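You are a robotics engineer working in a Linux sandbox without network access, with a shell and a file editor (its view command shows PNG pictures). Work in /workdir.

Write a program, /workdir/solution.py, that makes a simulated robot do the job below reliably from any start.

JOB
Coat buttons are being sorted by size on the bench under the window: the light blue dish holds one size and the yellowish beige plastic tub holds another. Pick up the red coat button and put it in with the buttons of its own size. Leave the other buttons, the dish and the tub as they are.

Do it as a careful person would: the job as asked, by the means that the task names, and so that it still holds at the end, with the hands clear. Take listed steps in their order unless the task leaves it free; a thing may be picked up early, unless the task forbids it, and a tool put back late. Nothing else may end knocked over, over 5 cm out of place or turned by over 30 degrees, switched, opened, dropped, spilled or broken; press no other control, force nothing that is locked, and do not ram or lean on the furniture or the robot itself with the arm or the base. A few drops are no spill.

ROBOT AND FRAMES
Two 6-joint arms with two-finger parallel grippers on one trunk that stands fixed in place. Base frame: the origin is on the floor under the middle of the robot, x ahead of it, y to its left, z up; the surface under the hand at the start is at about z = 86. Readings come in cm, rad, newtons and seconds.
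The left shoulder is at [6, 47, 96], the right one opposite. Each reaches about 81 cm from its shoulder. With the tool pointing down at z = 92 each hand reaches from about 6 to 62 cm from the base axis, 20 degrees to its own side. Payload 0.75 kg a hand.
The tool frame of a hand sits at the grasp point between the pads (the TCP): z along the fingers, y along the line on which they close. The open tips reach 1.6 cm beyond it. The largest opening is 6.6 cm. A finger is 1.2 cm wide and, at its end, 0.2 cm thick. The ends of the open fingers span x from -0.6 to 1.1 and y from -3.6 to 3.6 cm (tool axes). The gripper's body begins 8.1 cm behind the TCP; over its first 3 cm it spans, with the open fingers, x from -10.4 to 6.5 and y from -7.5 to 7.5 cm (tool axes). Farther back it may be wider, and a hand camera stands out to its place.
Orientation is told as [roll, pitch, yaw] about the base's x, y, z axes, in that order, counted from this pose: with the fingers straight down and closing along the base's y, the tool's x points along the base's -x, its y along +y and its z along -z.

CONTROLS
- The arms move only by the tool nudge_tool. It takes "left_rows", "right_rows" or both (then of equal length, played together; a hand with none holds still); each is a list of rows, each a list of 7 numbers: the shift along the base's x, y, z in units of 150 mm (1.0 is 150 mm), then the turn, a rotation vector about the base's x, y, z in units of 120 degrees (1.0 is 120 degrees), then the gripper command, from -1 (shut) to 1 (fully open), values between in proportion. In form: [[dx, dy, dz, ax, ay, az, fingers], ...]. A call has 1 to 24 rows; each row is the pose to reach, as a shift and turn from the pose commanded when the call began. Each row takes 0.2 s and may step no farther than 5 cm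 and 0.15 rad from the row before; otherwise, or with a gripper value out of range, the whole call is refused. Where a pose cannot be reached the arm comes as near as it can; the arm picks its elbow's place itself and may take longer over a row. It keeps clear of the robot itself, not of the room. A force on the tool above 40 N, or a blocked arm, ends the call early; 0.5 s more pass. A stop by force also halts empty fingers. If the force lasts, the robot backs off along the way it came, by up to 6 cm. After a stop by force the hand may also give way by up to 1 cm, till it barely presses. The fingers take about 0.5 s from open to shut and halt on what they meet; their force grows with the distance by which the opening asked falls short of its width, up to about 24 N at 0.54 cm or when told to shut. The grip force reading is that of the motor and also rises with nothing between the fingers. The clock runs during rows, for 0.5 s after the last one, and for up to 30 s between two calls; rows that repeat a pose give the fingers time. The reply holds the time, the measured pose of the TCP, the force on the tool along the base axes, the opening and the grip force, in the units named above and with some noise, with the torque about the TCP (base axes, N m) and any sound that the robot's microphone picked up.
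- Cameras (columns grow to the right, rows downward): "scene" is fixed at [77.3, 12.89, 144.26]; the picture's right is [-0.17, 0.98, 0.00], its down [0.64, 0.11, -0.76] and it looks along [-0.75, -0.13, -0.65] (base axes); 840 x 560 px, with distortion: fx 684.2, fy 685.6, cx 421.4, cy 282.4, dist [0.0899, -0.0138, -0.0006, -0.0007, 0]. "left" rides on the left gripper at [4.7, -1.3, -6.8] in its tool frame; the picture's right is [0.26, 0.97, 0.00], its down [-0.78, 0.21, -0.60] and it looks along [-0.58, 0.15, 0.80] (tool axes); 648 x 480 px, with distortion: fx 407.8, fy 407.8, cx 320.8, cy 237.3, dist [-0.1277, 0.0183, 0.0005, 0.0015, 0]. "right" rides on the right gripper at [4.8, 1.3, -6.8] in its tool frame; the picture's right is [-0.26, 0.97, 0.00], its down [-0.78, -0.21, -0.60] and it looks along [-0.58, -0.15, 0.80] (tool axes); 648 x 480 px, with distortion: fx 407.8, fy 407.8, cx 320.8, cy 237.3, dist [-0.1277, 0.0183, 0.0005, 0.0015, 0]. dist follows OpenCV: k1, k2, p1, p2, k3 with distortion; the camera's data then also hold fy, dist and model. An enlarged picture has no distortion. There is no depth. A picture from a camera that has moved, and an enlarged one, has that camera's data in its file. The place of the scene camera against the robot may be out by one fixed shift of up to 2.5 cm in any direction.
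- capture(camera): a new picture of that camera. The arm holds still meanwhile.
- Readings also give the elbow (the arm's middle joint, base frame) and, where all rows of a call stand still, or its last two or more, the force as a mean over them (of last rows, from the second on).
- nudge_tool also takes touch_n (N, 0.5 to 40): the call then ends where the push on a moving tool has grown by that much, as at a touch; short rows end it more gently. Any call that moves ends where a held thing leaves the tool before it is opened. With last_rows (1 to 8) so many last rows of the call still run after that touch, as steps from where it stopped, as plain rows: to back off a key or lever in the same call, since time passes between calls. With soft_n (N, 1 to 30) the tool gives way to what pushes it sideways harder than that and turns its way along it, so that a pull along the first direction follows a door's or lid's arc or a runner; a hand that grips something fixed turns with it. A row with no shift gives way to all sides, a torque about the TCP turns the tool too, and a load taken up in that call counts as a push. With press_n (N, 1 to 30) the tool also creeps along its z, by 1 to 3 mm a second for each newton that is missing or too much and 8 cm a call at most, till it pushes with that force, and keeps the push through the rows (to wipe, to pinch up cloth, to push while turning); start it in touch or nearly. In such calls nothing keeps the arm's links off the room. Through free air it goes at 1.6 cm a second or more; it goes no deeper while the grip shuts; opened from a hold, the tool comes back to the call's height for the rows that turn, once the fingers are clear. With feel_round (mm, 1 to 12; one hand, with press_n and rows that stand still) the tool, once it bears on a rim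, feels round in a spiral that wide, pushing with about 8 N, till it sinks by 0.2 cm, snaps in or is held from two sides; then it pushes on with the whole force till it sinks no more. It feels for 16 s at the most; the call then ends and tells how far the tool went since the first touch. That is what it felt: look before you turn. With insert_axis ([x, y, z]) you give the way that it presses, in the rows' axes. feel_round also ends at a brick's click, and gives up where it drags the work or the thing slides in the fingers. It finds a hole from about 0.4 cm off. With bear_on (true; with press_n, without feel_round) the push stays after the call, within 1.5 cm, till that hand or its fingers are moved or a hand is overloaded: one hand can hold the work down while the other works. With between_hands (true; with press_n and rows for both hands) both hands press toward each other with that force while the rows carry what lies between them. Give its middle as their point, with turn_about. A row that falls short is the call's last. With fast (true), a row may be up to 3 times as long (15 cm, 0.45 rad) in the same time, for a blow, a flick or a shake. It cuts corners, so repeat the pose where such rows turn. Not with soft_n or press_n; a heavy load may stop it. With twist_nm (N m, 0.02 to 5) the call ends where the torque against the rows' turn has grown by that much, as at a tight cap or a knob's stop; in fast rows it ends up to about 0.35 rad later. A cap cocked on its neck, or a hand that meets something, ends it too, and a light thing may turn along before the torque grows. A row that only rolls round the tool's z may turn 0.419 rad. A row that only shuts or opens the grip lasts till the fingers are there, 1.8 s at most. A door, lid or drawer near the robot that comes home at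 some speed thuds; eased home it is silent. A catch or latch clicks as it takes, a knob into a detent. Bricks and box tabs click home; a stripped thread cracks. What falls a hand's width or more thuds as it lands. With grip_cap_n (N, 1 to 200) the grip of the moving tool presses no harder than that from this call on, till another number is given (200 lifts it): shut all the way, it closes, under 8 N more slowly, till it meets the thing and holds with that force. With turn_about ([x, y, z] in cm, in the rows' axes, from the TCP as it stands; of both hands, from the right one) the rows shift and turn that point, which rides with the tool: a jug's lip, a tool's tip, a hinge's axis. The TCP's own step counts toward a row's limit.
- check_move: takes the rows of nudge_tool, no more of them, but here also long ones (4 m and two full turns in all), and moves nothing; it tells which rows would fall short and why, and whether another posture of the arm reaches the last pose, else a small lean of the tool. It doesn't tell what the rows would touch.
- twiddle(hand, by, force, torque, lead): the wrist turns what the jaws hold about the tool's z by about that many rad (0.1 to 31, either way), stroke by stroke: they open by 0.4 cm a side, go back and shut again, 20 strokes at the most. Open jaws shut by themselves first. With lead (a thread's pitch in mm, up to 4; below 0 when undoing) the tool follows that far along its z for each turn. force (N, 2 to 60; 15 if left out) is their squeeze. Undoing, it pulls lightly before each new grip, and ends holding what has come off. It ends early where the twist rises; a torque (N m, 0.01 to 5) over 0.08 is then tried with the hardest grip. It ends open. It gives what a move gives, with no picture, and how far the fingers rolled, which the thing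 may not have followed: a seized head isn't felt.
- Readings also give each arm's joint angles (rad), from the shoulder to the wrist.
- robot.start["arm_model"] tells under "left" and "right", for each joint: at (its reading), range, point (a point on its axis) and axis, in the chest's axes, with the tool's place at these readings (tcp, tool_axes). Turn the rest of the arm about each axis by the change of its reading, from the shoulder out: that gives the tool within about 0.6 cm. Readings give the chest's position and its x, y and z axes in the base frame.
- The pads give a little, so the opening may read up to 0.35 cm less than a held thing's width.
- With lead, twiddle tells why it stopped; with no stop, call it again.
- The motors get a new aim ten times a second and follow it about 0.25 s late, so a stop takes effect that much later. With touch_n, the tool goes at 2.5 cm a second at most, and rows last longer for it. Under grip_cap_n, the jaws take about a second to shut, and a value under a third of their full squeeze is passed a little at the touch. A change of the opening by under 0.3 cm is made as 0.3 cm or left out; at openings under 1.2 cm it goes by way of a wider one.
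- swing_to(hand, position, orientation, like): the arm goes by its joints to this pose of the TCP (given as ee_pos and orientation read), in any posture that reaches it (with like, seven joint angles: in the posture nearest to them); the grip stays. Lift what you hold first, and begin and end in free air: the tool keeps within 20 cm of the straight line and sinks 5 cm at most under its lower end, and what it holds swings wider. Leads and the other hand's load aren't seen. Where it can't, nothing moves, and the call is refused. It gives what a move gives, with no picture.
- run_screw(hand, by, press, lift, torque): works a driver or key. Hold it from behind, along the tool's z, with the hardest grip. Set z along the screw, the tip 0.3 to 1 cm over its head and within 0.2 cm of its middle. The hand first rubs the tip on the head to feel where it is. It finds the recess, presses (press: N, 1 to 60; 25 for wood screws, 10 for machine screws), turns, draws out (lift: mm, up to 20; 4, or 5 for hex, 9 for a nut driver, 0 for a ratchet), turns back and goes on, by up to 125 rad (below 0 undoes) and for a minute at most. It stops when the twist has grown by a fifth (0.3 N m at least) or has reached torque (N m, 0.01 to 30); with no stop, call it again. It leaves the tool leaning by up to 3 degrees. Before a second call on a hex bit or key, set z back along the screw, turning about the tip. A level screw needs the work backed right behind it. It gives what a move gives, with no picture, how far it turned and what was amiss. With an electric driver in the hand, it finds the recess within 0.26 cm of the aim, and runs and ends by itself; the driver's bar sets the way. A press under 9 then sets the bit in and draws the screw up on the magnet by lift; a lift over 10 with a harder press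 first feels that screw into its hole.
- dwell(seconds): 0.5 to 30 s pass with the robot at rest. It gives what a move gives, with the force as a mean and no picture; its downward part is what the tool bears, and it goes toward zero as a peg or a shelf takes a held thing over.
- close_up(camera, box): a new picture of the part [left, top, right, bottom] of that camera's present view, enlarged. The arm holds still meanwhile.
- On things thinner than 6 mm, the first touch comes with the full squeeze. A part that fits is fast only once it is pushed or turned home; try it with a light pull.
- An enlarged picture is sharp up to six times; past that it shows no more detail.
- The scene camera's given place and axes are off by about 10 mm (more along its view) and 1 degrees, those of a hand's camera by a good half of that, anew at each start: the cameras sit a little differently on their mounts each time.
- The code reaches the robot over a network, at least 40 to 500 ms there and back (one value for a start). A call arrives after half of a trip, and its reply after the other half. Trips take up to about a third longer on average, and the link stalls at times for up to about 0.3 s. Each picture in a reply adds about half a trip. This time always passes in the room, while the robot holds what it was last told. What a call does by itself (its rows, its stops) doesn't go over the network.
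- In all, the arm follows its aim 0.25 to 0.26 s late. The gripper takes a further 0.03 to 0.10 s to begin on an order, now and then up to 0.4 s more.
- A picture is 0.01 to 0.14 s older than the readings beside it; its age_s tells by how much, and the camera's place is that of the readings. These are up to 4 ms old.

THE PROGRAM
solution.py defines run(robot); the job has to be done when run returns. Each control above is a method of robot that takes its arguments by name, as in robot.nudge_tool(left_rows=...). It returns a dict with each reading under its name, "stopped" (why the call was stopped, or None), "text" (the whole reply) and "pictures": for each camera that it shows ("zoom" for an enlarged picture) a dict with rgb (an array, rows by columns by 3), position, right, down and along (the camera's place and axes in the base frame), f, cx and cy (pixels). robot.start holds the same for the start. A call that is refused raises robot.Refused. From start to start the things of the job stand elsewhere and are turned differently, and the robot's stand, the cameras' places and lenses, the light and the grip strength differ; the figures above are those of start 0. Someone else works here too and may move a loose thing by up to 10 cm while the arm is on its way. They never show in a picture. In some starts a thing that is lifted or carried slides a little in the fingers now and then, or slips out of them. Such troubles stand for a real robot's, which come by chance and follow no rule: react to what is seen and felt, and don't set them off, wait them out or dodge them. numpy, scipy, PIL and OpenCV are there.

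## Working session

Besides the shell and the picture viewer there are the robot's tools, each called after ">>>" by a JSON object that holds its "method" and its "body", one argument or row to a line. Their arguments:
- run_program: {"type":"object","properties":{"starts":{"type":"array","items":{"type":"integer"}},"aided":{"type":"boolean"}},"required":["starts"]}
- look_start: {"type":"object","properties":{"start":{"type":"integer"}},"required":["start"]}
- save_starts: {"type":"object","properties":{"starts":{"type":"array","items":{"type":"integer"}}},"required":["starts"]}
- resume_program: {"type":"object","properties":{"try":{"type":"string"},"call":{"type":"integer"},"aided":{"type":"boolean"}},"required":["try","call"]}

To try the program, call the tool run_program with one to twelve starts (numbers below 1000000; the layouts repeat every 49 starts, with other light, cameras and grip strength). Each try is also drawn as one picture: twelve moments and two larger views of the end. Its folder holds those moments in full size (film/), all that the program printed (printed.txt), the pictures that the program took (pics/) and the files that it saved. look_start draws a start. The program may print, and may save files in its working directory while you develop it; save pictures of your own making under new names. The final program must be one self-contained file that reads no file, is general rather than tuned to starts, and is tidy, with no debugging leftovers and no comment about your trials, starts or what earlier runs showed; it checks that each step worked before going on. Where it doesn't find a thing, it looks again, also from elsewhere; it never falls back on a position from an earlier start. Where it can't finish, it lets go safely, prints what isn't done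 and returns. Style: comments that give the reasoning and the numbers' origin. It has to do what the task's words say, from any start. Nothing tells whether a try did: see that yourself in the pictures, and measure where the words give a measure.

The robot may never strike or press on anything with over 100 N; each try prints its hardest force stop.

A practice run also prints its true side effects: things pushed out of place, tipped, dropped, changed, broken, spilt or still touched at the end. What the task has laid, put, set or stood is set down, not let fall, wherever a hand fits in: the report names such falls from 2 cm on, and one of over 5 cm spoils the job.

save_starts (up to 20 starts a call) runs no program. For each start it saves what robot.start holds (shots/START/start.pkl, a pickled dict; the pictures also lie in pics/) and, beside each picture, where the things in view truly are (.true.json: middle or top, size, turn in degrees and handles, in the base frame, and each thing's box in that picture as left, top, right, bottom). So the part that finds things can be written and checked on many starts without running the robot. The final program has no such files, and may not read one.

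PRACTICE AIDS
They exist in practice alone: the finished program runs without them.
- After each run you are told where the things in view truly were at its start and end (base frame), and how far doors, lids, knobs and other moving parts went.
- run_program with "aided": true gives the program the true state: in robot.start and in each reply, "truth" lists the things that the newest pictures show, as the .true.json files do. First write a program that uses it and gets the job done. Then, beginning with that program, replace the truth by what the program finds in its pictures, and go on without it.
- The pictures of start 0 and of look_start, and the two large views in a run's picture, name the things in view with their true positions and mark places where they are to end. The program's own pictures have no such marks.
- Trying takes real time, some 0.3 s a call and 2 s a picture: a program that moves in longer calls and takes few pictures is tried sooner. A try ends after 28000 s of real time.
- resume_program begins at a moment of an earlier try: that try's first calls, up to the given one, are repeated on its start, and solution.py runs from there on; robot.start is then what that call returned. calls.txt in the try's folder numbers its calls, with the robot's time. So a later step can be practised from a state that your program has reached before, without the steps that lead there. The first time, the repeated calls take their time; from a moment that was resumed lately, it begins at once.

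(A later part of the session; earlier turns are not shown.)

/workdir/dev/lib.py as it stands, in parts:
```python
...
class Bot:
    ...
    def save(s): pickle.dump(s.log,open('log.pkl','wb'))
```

View /workdir/runs/034_start88/film.png

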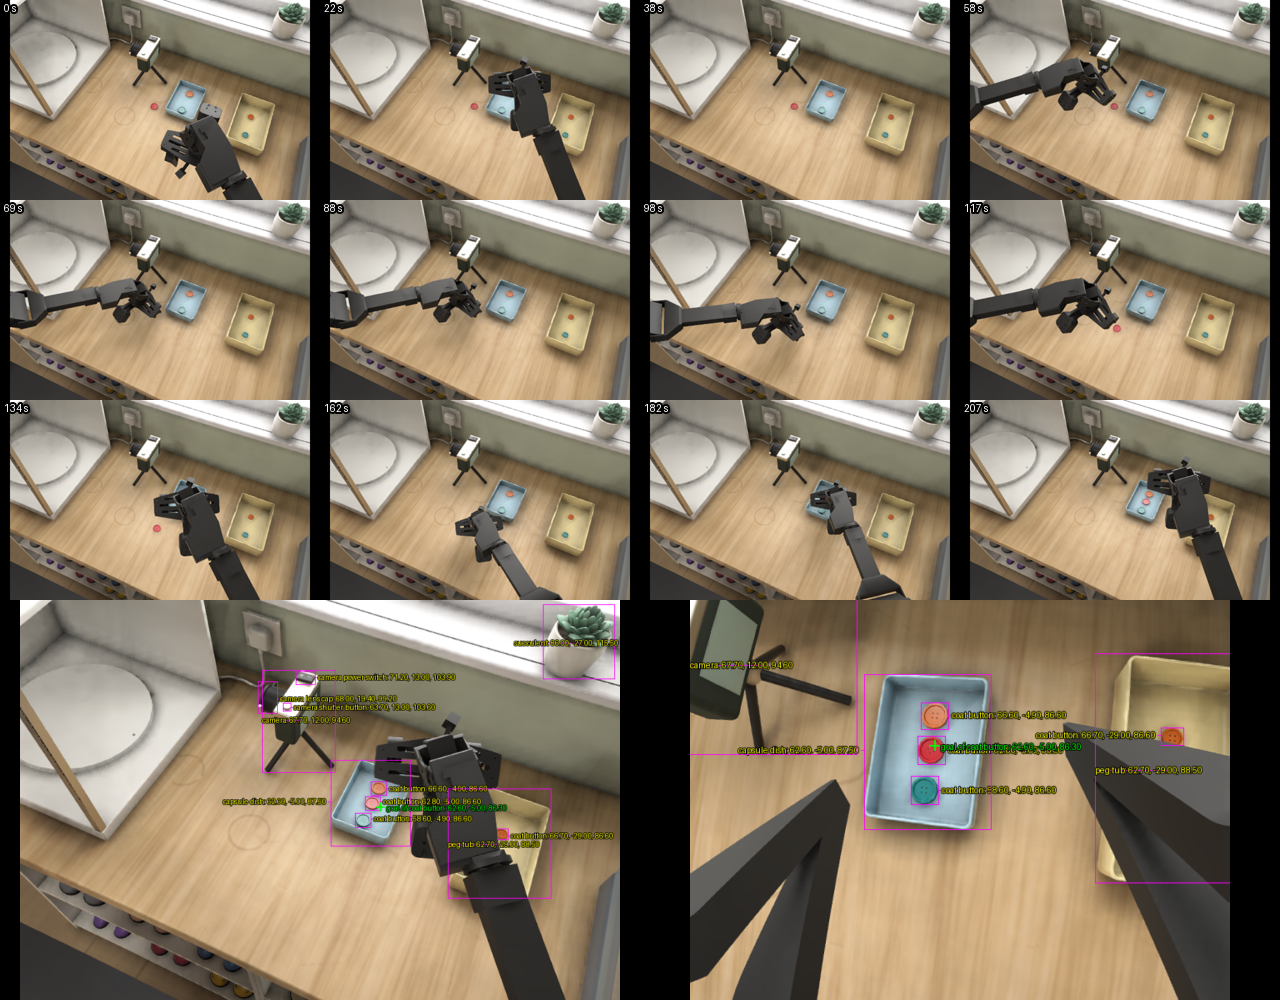

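>>> {"method": "run_program", "body": {
  "starts": [53509,702060,892918,85362,863104,96537,508254,451221,440639,225941]
}}

```text
start 53509: the program ran to its end; ended at 91 s after 47 calls; force stops 0; side effects: none; picture: runs/035_start53509/film.png
truly, at the start (base frame, cm): coat button middle [34.5, 14.7, 86.2], turned -76.0 degrees; capsule dish top [42.5, 0.0, 86.3], turned 0.0 degrees; camera shutter button middle [43.5, 18.0, 103.6], slid to -0.0 (shut 0.0, open 0.2); camera middle [47.5, 17.0, 94.6], turned -180.0 degrees; camera lens cap middle [47.8, 24.4, 99.2], turned to 0.0 degrees (shut 0.0, open 110.0); camera power switch middle [51.0, 18.0, 103.9], turned to -7.0 degrees (shut -7.0, open 7.0); coat button middle [38.5, 0.0, 86.6], turned 0.0 degrees; capsule dish middle [42.5, 0.0, 87.5], turned 0.0 degrees; coat button middle [38.5, -24.0, 86.6], turned 0.0 degrees; peg tub middle [42.5, -24.0, 88.5], turned 0.0 degrees; coat button middle [46.5, 0.0, 86.6], turned 0.0 degrees; coat button middle [46.5, -24.0, 86.6], turned 0.0 degrees; shoe dryer air dial middle [36.0, -46.5, 89.7], turned to 0.0 degrees (shut 0.0, open 90.0)
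truly, at the end (base frame, cm): coat button middle [43.1, 0.2, 86.6], turned -77.0 degrees; capsule dish top [42.5, 0.4, 86.3], turned 0.0 degrees; camera shutter button middle [43.5, 18.0, 103.6], slid to -0.0 (shut 0.0, open 0.2); camera power switch middle [51.0, 18.0, 103.9], turned to -7.0 degrees (shut -7.0, open 7.0); capsule dish middle [42.5, 0.4, 87.5], turned 0.0 degrees; coat button middle [46.6, 0.3, 86.6], turned 0.0 degrees; coat button middle [38.6, 0.3, 86.6], turned 0.0 degrees; camera middle [47.5, 17.0, 94.6], turned -180.0 degrees; camera lens cap middle [47.8, 24.4, 99.2], turned to 0.0 degrees (shut 0.0, open 110.0); peg tub middle [42.5, -24.0, 88.5], turned 0.0 degrees; coat button middle [46.5, -24.0, 86.6], turned 0.0 degrees; coat button middle [38.5, -24.0, 86.6], turned 0.0 degrees
truly, parts that move: camera shutter button slides from 0 (shut) to 2 (open) mm: -0 at the start, -0 to -0 on the way, -0 at the end; camera lens cap turns from 0 (shut) to 110 (open) degrees: 0 at the start, 0 to 0 on the way, 0 at the end; camera power switch turns from -7 (shut) to 7 (open) degrees: -7 at the start, -7 to -7 on the way, -7 at the end; shoe dryer air dial turns from 0 (shut) to 90 (open) degrees: 0 at the start, 0 to 0 on the way, 0 at the end; shoe dryer lid turns from 0 (shut) to 80 (open) degrees: -0 at the start, -0 to -0 on the way, -0 at the end
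The red button is 3.0 cm across; 3.0 cm in the dish, 2.1 cm in the tub
The red button lies in the dish.

start 702060: the program ran to its end; ended at 102 s after 51 calls; force stops 0; side effects: none; picture: runs/035_start702060/film.png
truly, at the start (base frame, cm): coat button middle [30.3, 11.2, 86.2], turned 160.0 degrees; capsule dish top [40.8, -5.0, 86.3], turned 0.0 degrees; camera shutter button middle [41.8, 13.0, 103.6], slid to -0.0 (shut 0.0, open 0.2); camera lens cap middle [46.1, 19.4, 99.2], turned to 0.0 degrees (shut 0.0, open 110.0); camera middle [45.8, 12.0, 94.6], turned -180.0 degrees; camera power switch middle [49.3, 13.0, 103.9], turned to -7.0 degrees (shut -7.0, open 7.0); coat button middle [36.8, -5.0, 86.6], turned 0.0 degrees; capsule dish middle [40.8, -5.0, 87.5], turned 0.0 degrees; coat button middle [44.8, -5.0, 86.6], turned 0.0 degrees; coat button middle [36.8, -29.0, 86.6], turned 0.0 degrees; peg tub middle [40.8, -29.0, 88.5], turned 0.0 degrees; coat button middle [44.8, -29.0, 86.6], turned 0.0 degrees
truly, at the end (base frame, cm): coat button middle [40.7, -5.3, 86.6], turned 144.0 degrees; capsule dish top [40.6, -4.6, 86.3], turned 0.0 degrees; camera shutter button middle [41.8, 13.0, 103.6], slid to -0.0 (shut 0.0, open 0.2); camera power switch middle [49.3, 13.0, 103.9], turned to -7.0 degrees (shut -7.0, open 7.0); camera middle [45.8, 12.0, 94.6], turned -180.0 degrees; capsule dish middle [40.6, -4.6, 87.5], turned 0.0 degrees; coat button middle [44.6, -4.7, 86.6], turned 0.0 degrees; coat button middle [36.7, -4.7, 86.6], turned 0.0 degrees; camera lens cap middle [46.1, 19.4, 99.2], turned to 0.0 degrees (shut 0.0, open 110.0); peg tub middle [40.8, -29.0, 88.5], turned 0.0 degrees; coat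 button middle [44.8, -29.0, 86.6], turned 0.0 degrees; coat button middle [36.8, -29.0, 86.6], turned 0.0 degrees
truly, parts that move: camera shutter button slides from 0 (shut) to 2 (open) mm: -0 at the start, -0 to -0 on the way, -0 at the end; camera lens cap turns from 0 (shut) to 110 (open) degrees: 0 at the start, 0 to 0 on the way, 0 at the end; camera power switch turns from -7 (shut) to 7 (open) degrees: -7 at the start, -7 to -7 on the way, -7 at the end; shoe dryer lid turns from 0 (shut) to 80 (open) degrees: -0 at the start, -0 to -0 on the way, -0 at the end; shoe dryer air dial turns from 0 (shut) to 90 (open) degrees: 0 at the start, 0 to 0 on the way, 0 at the end; shoe dryer start button slides from 0 (shut) to 2 (open) mm: -0 at the start, -0 to -0 on the way, -0 at the end
The red button is 2.9 cm across; 2.9 cm in the dish, 2.2 cm in the tub
The red button lies in the dish.

start 892918: the program ran to its end; ended at 97 s after 60 calls; force stops 0; side effects: none; picture: runs/035_start892918/film.png
truly, at the start (base frame, cm): coat button middle [35.0, 4.8, 86.2], turned -19.0 degrees; capsule dish top [50.0, -5.6, 86.3], turned 0.0 degrees; camera shutter button middle [51.0, 12.4, 103.6], slid to -0.0 (shut 0.0, open 0.2); coat button middle [46.0, -5.6, 86.6], turned 0.0 degrees; camera middle [55.0, 11.4, 94.6], turned -180.0 degrees; capsule dish middle [50.0, -5.6, 87.5], turned 0.0 degrees; camera lens cap middle [55.3, 18.8, 99.2], turned to 0.0 degrees (shut 0.0, open 110.0); camera power switch middle [58.5, 12.4, 103.9], turned to -7.0 degrees (shut -7.0, open 7.0); coat button middle [54.0, -5.6, 86.6], turned 0.0 degrees; coat button middle [46.0, -29.6, 86.6], turned 0.0 degrees; peg tub middle [50.0, -29.6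, 88.5], turned 0.0 degrees; coat button middle [54.0, -29.6, 86.6], turned 0.0 degrees
truly, at the end (base frame, cm): coat button middle [50.3, -5.9, 86.6], turned -37.0 degrees; capsule dish top [49.8, -5.2, 86.3], turned 0.0 degrees; camera shutter button middle [51.0, 12.4, 103.6], slid to -0.0 (shut 0.0, open 0.2); camera power switch middle [58.5, 12.4, 103.9], turned to -7.0 degrees (shut -7.0, open 7.0); capsule dish middle [49.8, -5.2, 87.5], turned 0.0 degrees; coat button middle [45.8, -5.3, 86.6], turned 0.0 degrees; coat button middle [53.8, -5.3, 86.6], turned 0.0 degrees; camera middle [55.0, 11.4, 94.6], turned -180.0 degrees; peg tub middle [50.0, -29.6, 88.5], turned 0.0 degrees; coat button middle [46.0, -29.6, 86.6], turned 0.0 degrees; coat button middle [54.0, -29.6, 86.6], turned 0.0 degrees; camera lens cap middle [55.3, 18.8, 99.2], turned to 0.0 degrees (shut 0.0, open 110.0)
truly, parts that move: camera shutter button slides from 0 (shut) to 2 (open) mm: -0 at the start, -0 to -0 on the way, -0 at the end; camera lens cap turns from 0 (shut) to 110 (open) degrees: 0 at the start, 0 to 0 on the way, 0 at the end; camera power switch turns from -7 (shut) to 7 (open) degrees: -7 at the start, -7 to -7 on the way, -7 at the end; shoe dryer lid turns from 0 (shut) to 80 (open) degrees: -0 at the start, -0 to -0 on the way, -0 at the end; shoe dryer air dial turns from 0 (shut) to 90 (open) degrees: 0 at the start, 0 to 0 on the way, 0 at the end
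The red button is 2.9 cm across; 3.0 cm in the dish, 2.2 cm in the tub
The red button lies in the dish.

start 85362: the program ran to its end; ended at 89 s after 49 calls; force stops 0; side effects: none; picture: runs/035_start85362/film.png
truly, at the start (base frame, cm): coat button middle [50.5, 1.7, 86.2], turned -104.0 degrees; capsule dish top [67.6, -5.0, 86.3], turned 0.0 degrees; camera shutter button middle [68.6, 13.0, 103.6], slid to -0.0 (shut 0.0, open 0.2); coat button middle [63.6, -5.0, 86.6], turned 0.0 degrees
truly, at the end (base frame, cm): coat button middle [66.6, -6.5, 86.6], turned -119.0 degrees; capsule dish top [67.6, -5.2, 86.3], turned 0.0 degrees; coat button middle [63.6, -5.2, 86.6], turned 0.0 degrees; capsule dish middle [67.6, -5.2, 87.5], turned 0.0 degrees; peg tub middle [67.6, -29.0, 88.5], turned 0.0 degrees; coat button middle [71.6, -5.1, 86.6], turned 0.0 degrees; camera shutter button middle [68.6, 13.0, 103.6], slid to -0.0 (shut 0.0, open 0.2); camera power switch middle [76.1, 13.0, 103.9], turned to -7.0 degrees (shut -7.0, open 7.0); camera middle [72.6, 12.0, 94.6], turned 180.0 degrees; camera lens cap middle [72.9, 19.4, 99.2], turned to 0.0 degrees (shut 0.0, open 110.0)
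truly, parts that move: camera shutter button slides from 0 (shut) to 2 (open) mm: -0 at the start, -0 to -0 on the way, -0 at the end; camera power switch turns from -7 (shut) to 7 (open) degrees: -7 at the start, -7 to -7 on the way, -7 at the end; camera lens cap turns from 0 (shut) to 110 (open) degrees: 0 at the start, 0 to 0 on the way, 0 at the end; shoe dryer lid turns from 0 (shut) to 80 (open) degrees: -0 at the start, -0 to -0 on the way, -0 at the end
The red button is 3.0 cm across; 2.9 cm in the dish, 2.0 cm in the tub
The red button lies in the dish.

start 863104: the program ran to its end; ended at 112 s after 72 calls; force stops 0; side effects: none; picture: runs/035_start863104/film.png
truly, at the start (base frame, cm): coat button middle [33.7, -8.8, 86.2], turned 143.0 degrees; capsule dish top [50.0, -12.3, 86.3], turned 0.0 degrees; camera shutter button middle [51.0, 5.7, 103.6], slid to -0.0 (shut 0.0, open 0.2); camera middle [55.0, 4.7, 94.6], turned -180.0 degrees; camera lens cap middle [55.3, 12.1, 99.2], turned to 0.0 degrees (shut 0.0, open 110.0); camera power switch middle [58.5, 5.7, 103.9], turned to -7.0 degrees (shut -7.0, open 7.0); coat button middle [46.0, -36.3, 86.6], turned 0.0 degrees; coat button middle [46.0, -12.3, 86.6], turned 0.0 degrees; peg tub middle [50.0, -36.3, 88.5], turned 0.0 degrees; shoe dryer air dial middle [31.0, -51.5, 89.7], turned to 0.0 degrees (shut 0.0, open 90.0); capsule dish middle [50.0, -12.3, 87.5], turned 0.0 degrees; coat button middle [54.0, -36.3, 86.6], turned 0.0 degrees; coat button middle [54.0, -12.3, 86.6], turned 0.0 degrees; shoe dryer lid middle [47.9, -60.0, 102.8], turned to -0.0 degrees (shut 0.0, open 80.0); shoe dryer middle [48.0, -60.0, 89.5], turned -90.0 degrees
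truly, at the end (base frame, cm): coat button middle [50.3, -12.5, 86.6], turned 140.0 degrees; capsule dish top [49.8, -12.0, 86.3], turned 0.0 degrees; camera shutter button middle [51.0, 5.7, 103.6], slid to -0.0 (shut 0.0, open 0.2); camera power switch middle [58.5, 5.7, 103.9], turned to -7.0 degrees (shut -7.0, open 7.0); capsule dish middle [49.8, -12.0, 87.5], turned 0.0 degrees; coat button middle [53.9, -12.1, 86.6], turned 0.0 degrees; coat button middle [45.9, -12.1, 86.6], turned 0.0 degrees; camera middle [55.0, 4.7, 94.6], turned -180.0 degrees; camera lens cap middle [55.3, 12.1, 99.2], turned to 0.0 degrees (shut 0.0, open 110.0); peg tub middle [50.0, -36.3, 88.5], turned 0.0 degrees; coat button middle [54.0, -36.3, 86.6], turned 0.0 degrees; coat button middle [46.0, -36.3, 86.6], turned 0.0 degrees; shoe dryer lid middle [47.9, -60.0, 102.8], turned to -0.0 degrees (shut 0.0, open 80.0)
truly, parts that move: camera shutter button slides from 0 (shut) to 2 (open) mm: -0 at the start, -0 to -0 on the way, -0 at the end; camera lens cap turns from 0 (shut) to 110 (open) degrees: 0 at the start, 0 to 0 on the way, 0 at the end; camera power switch turns from -7 (shut) to 7 (open) degrees: -7 at the start, -7 to -7 on the way, -7 at the end; shoe dryer air dial turns from 0 (shut) to 90 (open) degrees: 0 at the start, 0 to 0 on the way, 0 at the end; shoe dryer lid turns from 0 (shut) to 80 (open) degrees: -0 at the start, -0 to -0 on the way, -0 at the end
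The red button is 2.9 cm across; 3.0 cm in the dish, 2.2 cm in the tub
The red button lies in the dish.

start 96537: the program ran to its end; ended at 104 s after 62 calls; force stops 0; side effects: none; picture: runs/035_start96537/film.png
truly, at the start (base frame, cm): coat button middle [43.8, 8.1, 86.2], turned -105.0 degrees; capsule dish top [55.0, -5.5, 86.3], turned 0.0 degrees; camera shutter button middle [56.0, 12.5, 103.6], slid to -0.0 (shut 0.0, open 0.2); camera middle [60.0, 11.5, 94.6], turned -180.0 degrees; camera lens cap middle [60.3, 18.9, 99.2], turned to 0.0 degrees (shut 0.0, open 110.0); coat button middle [51.0, -5.5, 86.6], turned 0.0 degrees; camera power switch middle [63.5, 12.5, 103.9], turned to -7.0 degrees (shut -7.0, open 7.0); capsule dish middle [55.0, -5.5, 87.5], turned 0.0 degrees; coat button middle [51.0, -29.5, 86.6], turned 0.0 degrees; peg tub middle [55.0, -29.5, 88.5], turned 0.0 degrees; coat button middle [59.0, -5.5, 86.6], turned 0.0 degrees; shoe dryer air dial middle [36.0, -46.5, 89.7], turned to 0.0 degrees (shut 0.0, open 90.0); coat button middle [59.0, -29.5, 86.6], turned 0.0 degrees
truly, at the end (base frame, cm): coat button middle [55.1, -5.8, 86.6], turned -129.0 degrees; capsule dish top [55.0, -5.5, 86.3], turned 0.0 degrees; camera shutter button middle [56.0, 12.5, 103.6], slid to -0.0 (shut 0.0, open 0.2); coat button middle [51.0, -5.5, 86.6], turned 0.0 degrees; capsule dish middle [55.0, -5.5, 87.5], turned 0.0 degrees; camera power switch middle [63.5, 12.5, 103.9], turned to -7.0 degrees (shut -7.0, open 7.0); coat button middle [59.0, -5.5, 86.6], turned 0.0 degrees; camera middle [60.0, 11.5, 94.6], turned -180.0 degrees; peg tub middle [55.0, -29.5, 88.5], turned 0.0 degrees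; coat button middle [51.0, -29.5, 86.6], turned 0.0 degrees; coat button middle [59.0, -29.5, 86.6], turned 0.0 degrees; camera lens cap middle [60.3, 18.9, 99.2], turned to 0.0 degrees (shut 0.0, open 110.0)
truly, parts that move: camera shutter button slides from 0 (shut) to 2 (open) mm: -0 at the start, -0 to -0 on the way, -0 at the end; camera lens cap turns from 0 (shut) to 110 (open) degrees: 0 at the start, 0 to 0 on the way, 0 at the end; camera power switch turns from -7 (shut) to 7 (open) degrees: -7 at the start, -7 to -7 on the way, -7 at the end; shoe dryer air dial turns from 0 (shut) to 90 (open) degrees: 0 at the start, 0 to 0 on the way, 0 at the end; shoe dryer lid turns from 0 (shut) to 80 (open) degrees: -0 at the start, -0 to -0 on the way, -0 at the end
The red button is 3.0 cm across; 3.0 cm in the dish, 2.2 cm in the tub
The red button lies in the dish.

start 508254: the program ran to its end; ended at 105 s after 52 calls; force stops 0; side effects: none; picture: runs/035_start508254/film.png
truly, at the start (base frame, cm): coat button middle [33.0, 3.4, 86.2], turned -87.0 degrees; capsule dish top [41.7, -5.0, 86.3], turned 0.0 degrees; camera shutter button middle [42.7, 13.0, 103.6], slid to -0.0 (shut 0.0, open 0.2); camera middle [46.7, 12.0, 94.6], turned -180.0 degrees; camera lens cap middle [47.0, 19.4, 99.2], turned to 0.0 degrees (shut 0.0, open 110.0); camera power switch middle [50.2, 13.0, 103.9], turned to -7.0 degrees (shut -7.0, open 7.0); coat button middle [37.7, -5.0, 86.6], turned 0.0 degrees; coat button middle [37.7, -29.0, 86.6], turned 0.0 degrees; peg tub middle [41.7, -29.0, 88.5], turned 0.0 degrees; capsule dish middle [41.7, -5.0, 87.5], turned 0.0 degrees; coat button middle [45.7, -5.0, 86.6], turned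 0.0 degrees; coat button middle [45.7, -29.0, 86.6], turned 0.0 degrees
truly, at the end (base frame, cm): coat button middle [41.8, -5.5, 86.6], turned -81.0 degrees; capsule dish top [41.7, -4.7, 86.3], turned 0.0 degrees; camera shutter button middle [42.7, 13.0, 103.6], slid to -0.0 (shut 0.0, open 0.2); camera power switch middle [50.2, 13.0, 103.9], turned to -7.0 degrees (shut -7.0, open 7.0); camera middle [46.7, 12.0, 94.6], turned -180.0 degrees; capsule dish middle [41.7, -4.7, 87.5], turned 0.0 degrees; coat button middle [45.7, -4.8, 86.6], turned 0.0 degrees; coat button middle [37.7, -4.8, 86.6], turned 0.0 degrees; camera lens cap middle [47.0, 19.4, 99.2], turned to 0.0 degrees (shut 0.0, open 110.0); peg tub middle [41.7, -29.0, 88.5], turned 0.0 degrees; coat button middle [37.7, -29.0, 86.6], turned 0.0 degrees
truly, parts that move: camera shutter button slides from 0 (shut) to 2 (open) mm: -0 at the start, -0 to -0 on the way, -0 at the end; camera lens cap turns from 0 (shut) to 110 (open) degrees: 0 at the start, 0 to 0 on the way, 0 at the end; camera power switch turns from -7 (shut) to 7 (open) degrees: -7 at the start, -7 to -7 on the way, -7 at the end; shoe dryer lid turns from 0 (shut) to 80 (open) degrees: -0 at the start, -0 to -0 on the way, -0 at the end
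The red button is 2.9 cm across; 3.0 cm in the dish, 2.1 cm in the tub
The red button lies in the dish.

start 451221: the program ran to its end; ended at 225 s after 118 calls; force stops 0; side effects: none; picture: runs/035_start451221/film.png
truly, at the start (base frame, cm): coat button middle [51.2, 8.8, 86.2], turned -44.0 degrees; capsule dish top [61.8, -5.0, 86.3], turned 0.0 degrees; photo booth turntable dial middle [35.5, 69.0, 89.1], turned to 0.0 degrees (shut 0.0, open 90.0); photo booth light switch middle [36.1, 61.5, 89.1], turned to -7.0 degrees (shut -7.0, open 7.0); coat button middle [57.8, -5.0, 86.6], turned 0.0 degrees; photo booth middle [58.3, 55.0, 107.6], turned -90.0 degrees; capsule dish middle [61.8, -5.0, 87.5], turned 0.0 degrees; photo booth turntable middle [60.0, 55.0, 89.9], turned to -0.0 degrees (shut 0.0, open 360.0); camera shutter button middle [62.8, 13.0, 103.6], slid to -0.0 (shut 0.0, open 0.2); coat button middle [57.8, -29.0, 86.6], turned 0.0 degrees; coat button middle [65.8, -5.0, 86.6], turned 0.0 degrees; peg tub middle [61.8, -29.0, 88.5], turned 0.0 degrees
truly, at the end (base frame, cm): coat button middle [61.7, -5.1, 86.6], turned -71.0 degrees; capsule dish top [61.7, -4.9, 86.3], turned 0.0 degrees; coat button middle [57.7, -4.9, 86.6], turned 0.0 degrees; capsule dish middle [61.7, -4.9, 87.5], turned 0.0 degrees; camera shutter button middle [62.8, 13.0, 103.6], slid to -0.0 (shut 0.0, open 0.2); coat button middle [65.7, -4.9, 86.6], turned 0.0 degrees; camera power switch middle [70.3, 13.0, 103.9], turned to -7.0 degrees (shut -7.0, open 7.0); peg tub middle [61.8, -29.0, 88.5], turned 0.0 degrees; coat button middle [57.8, -29.0, 86.6], turned 0.0 degrees; camera middle [66.8, 12.0, 94.6],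 turned -180.0 degrees; camera lens cap middle [67.1, 19.4, 99.2], turned to 0.0 degrees (shut 0.0, open 110.0)
truly, parts that move: photo booth turntable dial turns from 0 (shut) to 90 (open) degrees: 0 at the start, 0 to 0 on the way, 0 at the end; photo booth light switch turns from -7 (shut) to 7 (open) degrees: -7 at the start, -7 to -7 on the way, -7 at the end; photo booth turntable turns from 0 (shut) to 360 (open) degrees: -0 at the start, -0 to -0 on the way, -0 at the end; camera shutter button slides from 0 (shut) to 2 (open) mm: -0 at the start, -0 to -0 on the way, -0 at the end; camera power switch turns from -7 (shut) to 7 (open) degrees: -7 at the start, -7 to -7 on the way, -7 at the end; camera lens cap turns from 0 (shut) to 110 (open) degrees: 0 at the start, 0 to 0 on the way, 0 at the end; shoe dryer lid turns from 0 (shut) to 80 (open) degrees: -0 at the start, -0 to -0 on the way, -0 at the end
The red button is 2.9 cm across; 2.9 cm in the dish, 2.0 cm in the tub
The red button lies in the dish.

start 440639: the program ran to its end; ended at 171 s after 87 calls; force stops 0; side effects: none; picture: runs/035_start440639/film.png
truly, at the start (base frame, cm): coat button middle [43.4, 12.7, 86.2], turned -115.0 degrees; capsule dish top [59.2, 0.0, 86.3], turned 0.0 degrees; photo booth turntable dial middle [30.5, 74.0, 89.1], turned to 0.0 degrees (shut 0.0, open 90.0); photo booth light switch middle [31.1, 66.5, 89.1], turned to -7.0 degrees (shut -7.0, open 7.0); photo booth middle [53.3, 60.0, 107.6], turned -90.0 degrees; coat button middle [55.2, 0.0, 86.6], turned 0.0 degrees; photo booth turntable middle [55.0, 60.0, 89.9], turned to -0.0 degrees (shut 0.0, open 360.0); coat button middle [55.2, -24.0, 86.6], turned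 0.0 degrees; capsule dish middle [59.2, 0.0, 87.5], turned 0.0 degrees; peg tub middle [59.2, -24.0, 88.5], turned 0.0 degrees; camera shutter button middle [60.2, 18.0, 103.6], slid to -0.0 (shut 0.0, open 0.2); coat button middle [63.2, 0.0, 86.6], turned 0.0 degrees; coat button middle [63.2, -24.0, 86.6], turned 0.0 degrees
truly, at the end (base frame, cm): coat button middle [57.9, -2.3, 86.6], turned -120.0 degrees; capsule dish top [59.2, 0.0, 86.3], turned 0.0 degrees; camera shutter button middle [60.2, 18.0, 103.6], slid to -0.0 (shut 0.0, open 0.2); camera power switch middle [67.7, 18.0, 103.9], turned to -7.0 degrees (shut -7.0, open 7.0); camera middle [64.2, 17.0, 94.6], turned 180.0 degrees; camera lens cap middle [64.5, 24.4, 99.2], turned to 0.0 degrees (shut 0.0, open 110.0); coat button middle [55.3, 0.1, 86.6], turned 0.0 degrees; capsule dish middle [59.2, 0.0, 87.5], turned 0.0 degrees; coat button middle [63.3, 0.1, 86.6], turned 0.0 degrees; peg tub middle [59.2, -24.0, 88.5], turned 0.0 degrees; coat button middle [55.2, -24.0, 86.6], turned 0.0 degrees; coat button middle [63.2, -24.0, 86.6], turned 0.0 degrees; photo booth plug middle [83.9, 34.0, 98.0], turned -90.0 degrees
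truly, parts that move: photo booth turntable dial turns from 0 (shut) to 90 (open) degrees: 0 at the start, 0 to 0 on the way, 0 at the end; photo booth light switch turns from -7 (shut) to 7 (open) degrees: -7 at the start, -7 to -7 on the way, -7 at the end; photo booth turntable turns from 0 (shut) to 360 (open) degrees: -0 at the start, -0 to -0 on the way, -0 at the end; camera shutter button slides from 0 (shut) to 2 (open) mm: -0 at the start, -0 to -0 on the way, -0 at the end; camera power switch turns from -7 (shut) to 7 (open) degrees: -7 at the start, -7 to -7 on the way, -7 at the end; camera lens cap turns from 0 (shut) to 110 (open) degrees: 0 at the start, 0 to 0 on the way, 0 at the end; shoe dryer lid turns from 0 (shut) to 80 (open) degrees: -0 at the start, -0 to -0 on the way, -0 at the end
The red button is 3.0 cm across; 2.9 cm in the dish, 2.1 cm in the tub
The red button lies in the dish.

start 225941: the program ran to its end; ended at 117 s after 68 calls; force stops 0; side effects: none; picture: runs/035_start225941/film.png
truly, at the start (base frame, cm): coat button middle [23.6, 1.7, 86.2], turned 4.0 degrees; capsule dish top [36.4, -10.0, 86.3], turned 0.0 degrees; camera shutter button middle [37.4, 8.0, 103.6], slid to -0.0 (shut 0.0, open 0.2); camera middle [41.4, 7.0, 94.6], turned -180.0 degrees; camera power switch middle [44.9, 8.0, 103.9], turned to -7.0 degrees (shut -7.0, open 7.0); camera lens cap middle [41.7, 14.4, 99.2], turned to 0.0 degrees (shut 0.0, open 110.0); coat button middle [32.4, -10.0, 86.6], turned 0.0 degrees; capsule dish middle [36.4, -10.0, 87.5], turned 0.0 degrees; coat button middle [40.4, -10.0, 86.6], turned 0.0 degrees; peg tub middle [36.4, -34.0, 88.5], turned 0.0 degrees; coat button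 middle [32.4, -34.0, 86.6], turned 0.0 degrees; coat button middle [40.4, -34.0, 86.6], turned 0.0 degrees
truly, at the end (base frame, cm): coat button middle [36.3, -10.5, 86.6], turned -19.0 degrees; capsule dish top [36.4, -10.0, 86.3], turned 0.0 degrees; camera shutter button middle [37.4, 8.0, 103.6], slid to -0.0 (shut 0.0, open 0.2); camera power switch middle [44.9, 8.0, 103.9], turned to -7.0 degrees (shut -7.0, open 7.0); camera middle [41.4, 7.0, 94.6], turned -180.0 degrees; capsule dish middle [36.4, -10.0, 87.5], turned 0.0 degrees; coat button middle [40.4, -10.0, 86.6], turned 0.0 degrees; coat button middle [32.4, -10.0, 86.6], turned 0.0 degrees; camera lens cap middle [41.7, 14.4, 99.2], turned to 0.0 degrees (shut 0.0, open 110.0); peg tub middle [36.4, -34.0, 88.5], turned 0.0 degrees; coat button middle [40.4, -34.0, 86.6], turned 0.0 degrees; coat button middle [32.4, -34.0, 86.6], turned 0.0 degrees
truly, parts that move: camera shutter button slides from 0 (shut) to 2 (open) mm: -0 at the start, -0 to -0 on the way, -0 at the end; camera power switch turns from -7 (shut) to 7 (open) degrees: -7 at the start, -7 to -7 on the way, -7 at the end; camera lens cap turns from 0 (shut) to 110 (open) degrees: 0 at the start, 0 to 0 on the way, 0 at the end; shoe dryer lid turns from 0 (shut) to 80 (open) degrees: -0 at the start, -0 to -0 on the way, -0 at the end
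The red button is 2.8 cm across; 2.9 cm in the dish, 2.0 cm in the tub
The red button lies in the dish.
```

```bash
cd /workdir && md5sum solution.py /tmp/final_solution.py && python3 - <<'EOF'
from PIL import Image, ImageDraw
s=[53509, 702060, 892918, 85362, 863104, 96537, 508254, 451221, 440639, 225941]
W,H=426,266
sheet=Image.new('RGB',(W*4,H*5))
for i,k in enumerate(s):
    im=Image.open(f'runs/035_start{k}/film.png').convert('RGB')
    w,h=im.size
    end=im.crop((0,int(h*0.6),w,h)).resize((W*2,H))
    ImageDraw.Draw(end).text((4,4),str(k),fill=(255,255,0))
    sheet.paste(end,((i%2)*W*2,(i//2)*H))
sheet.save('/tmp/last_ten.png')
EOF
```

```text
5b953ca952f3cf032e6382fc50b00ca3  solution.py
5b953ca952f3cf032e6382fc50b00ca3  /tmp/final_solution.py
```

View /tmp/last_ten.png

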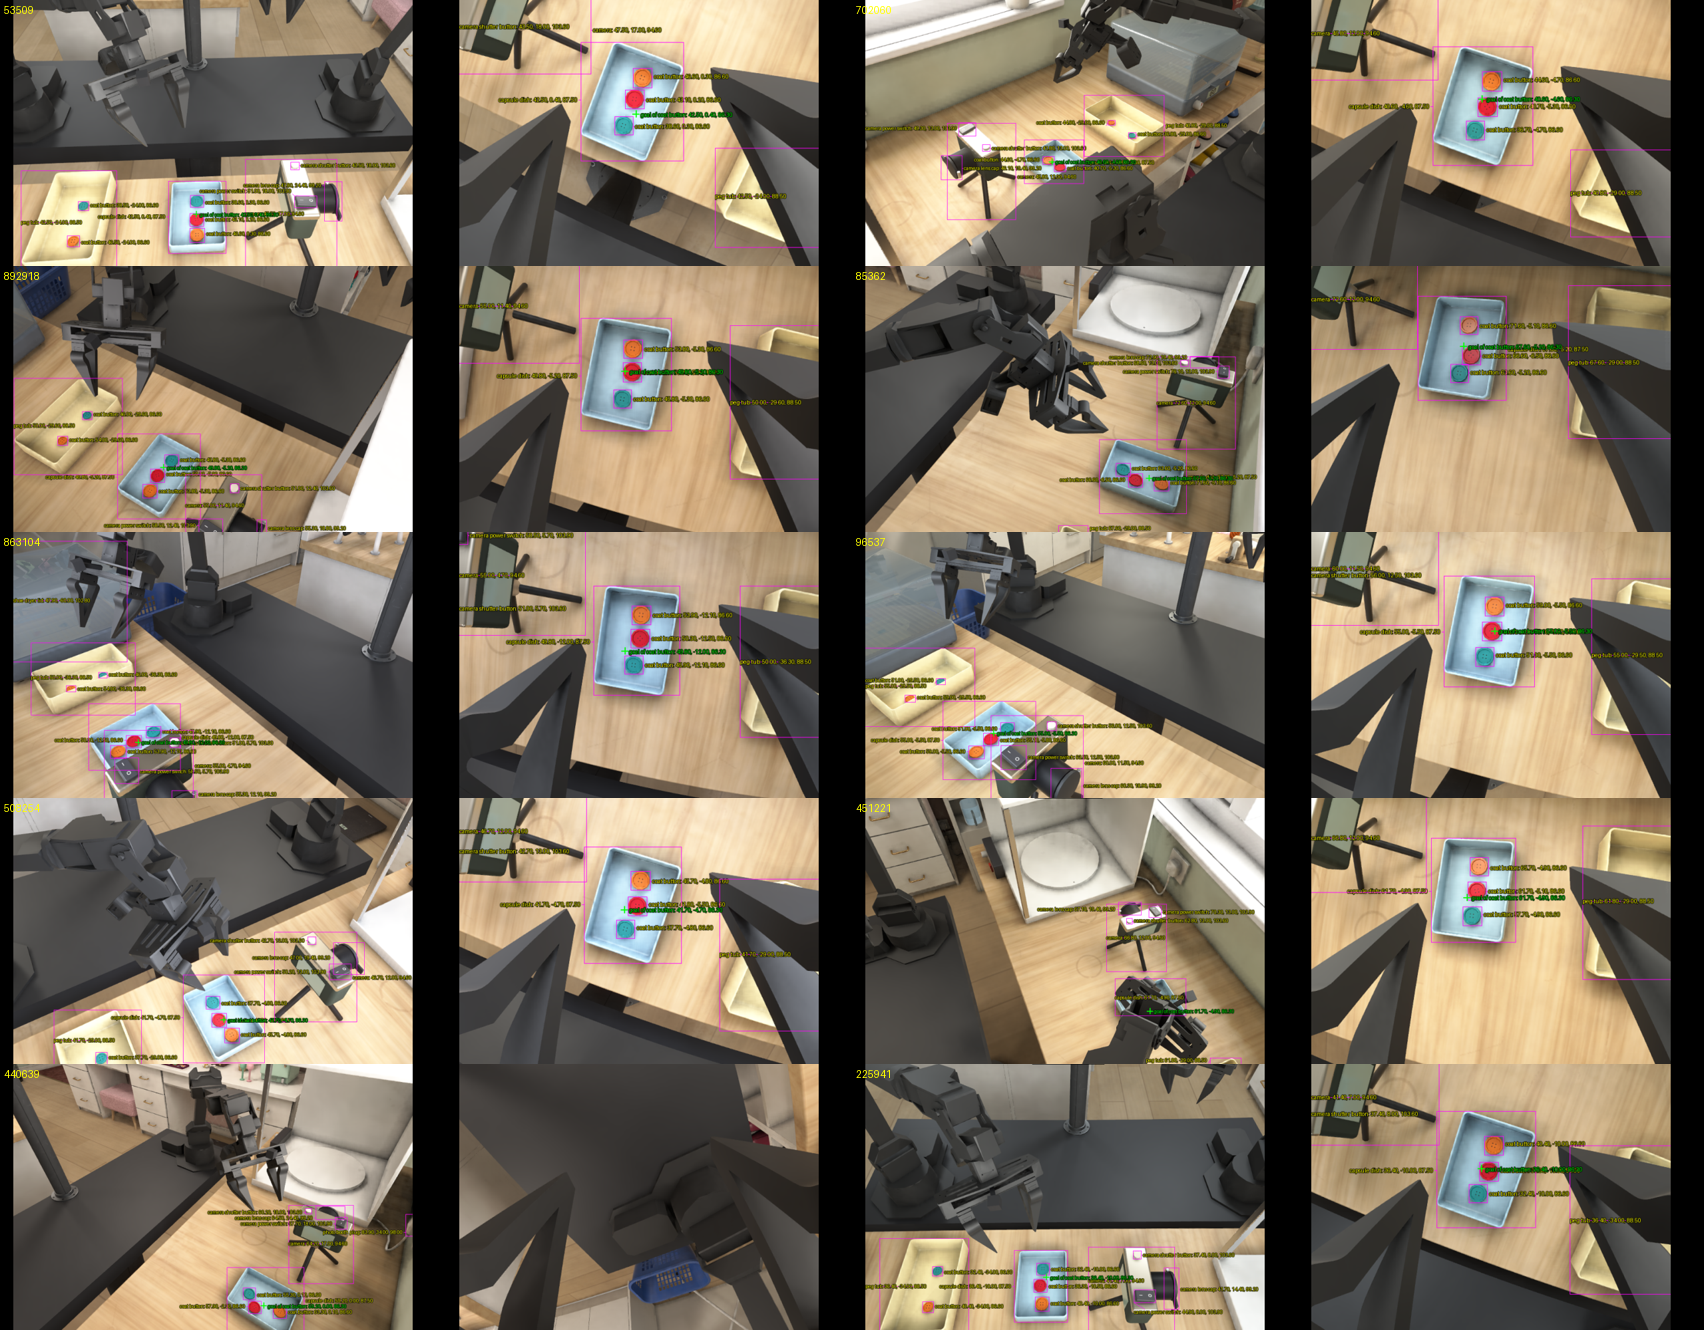

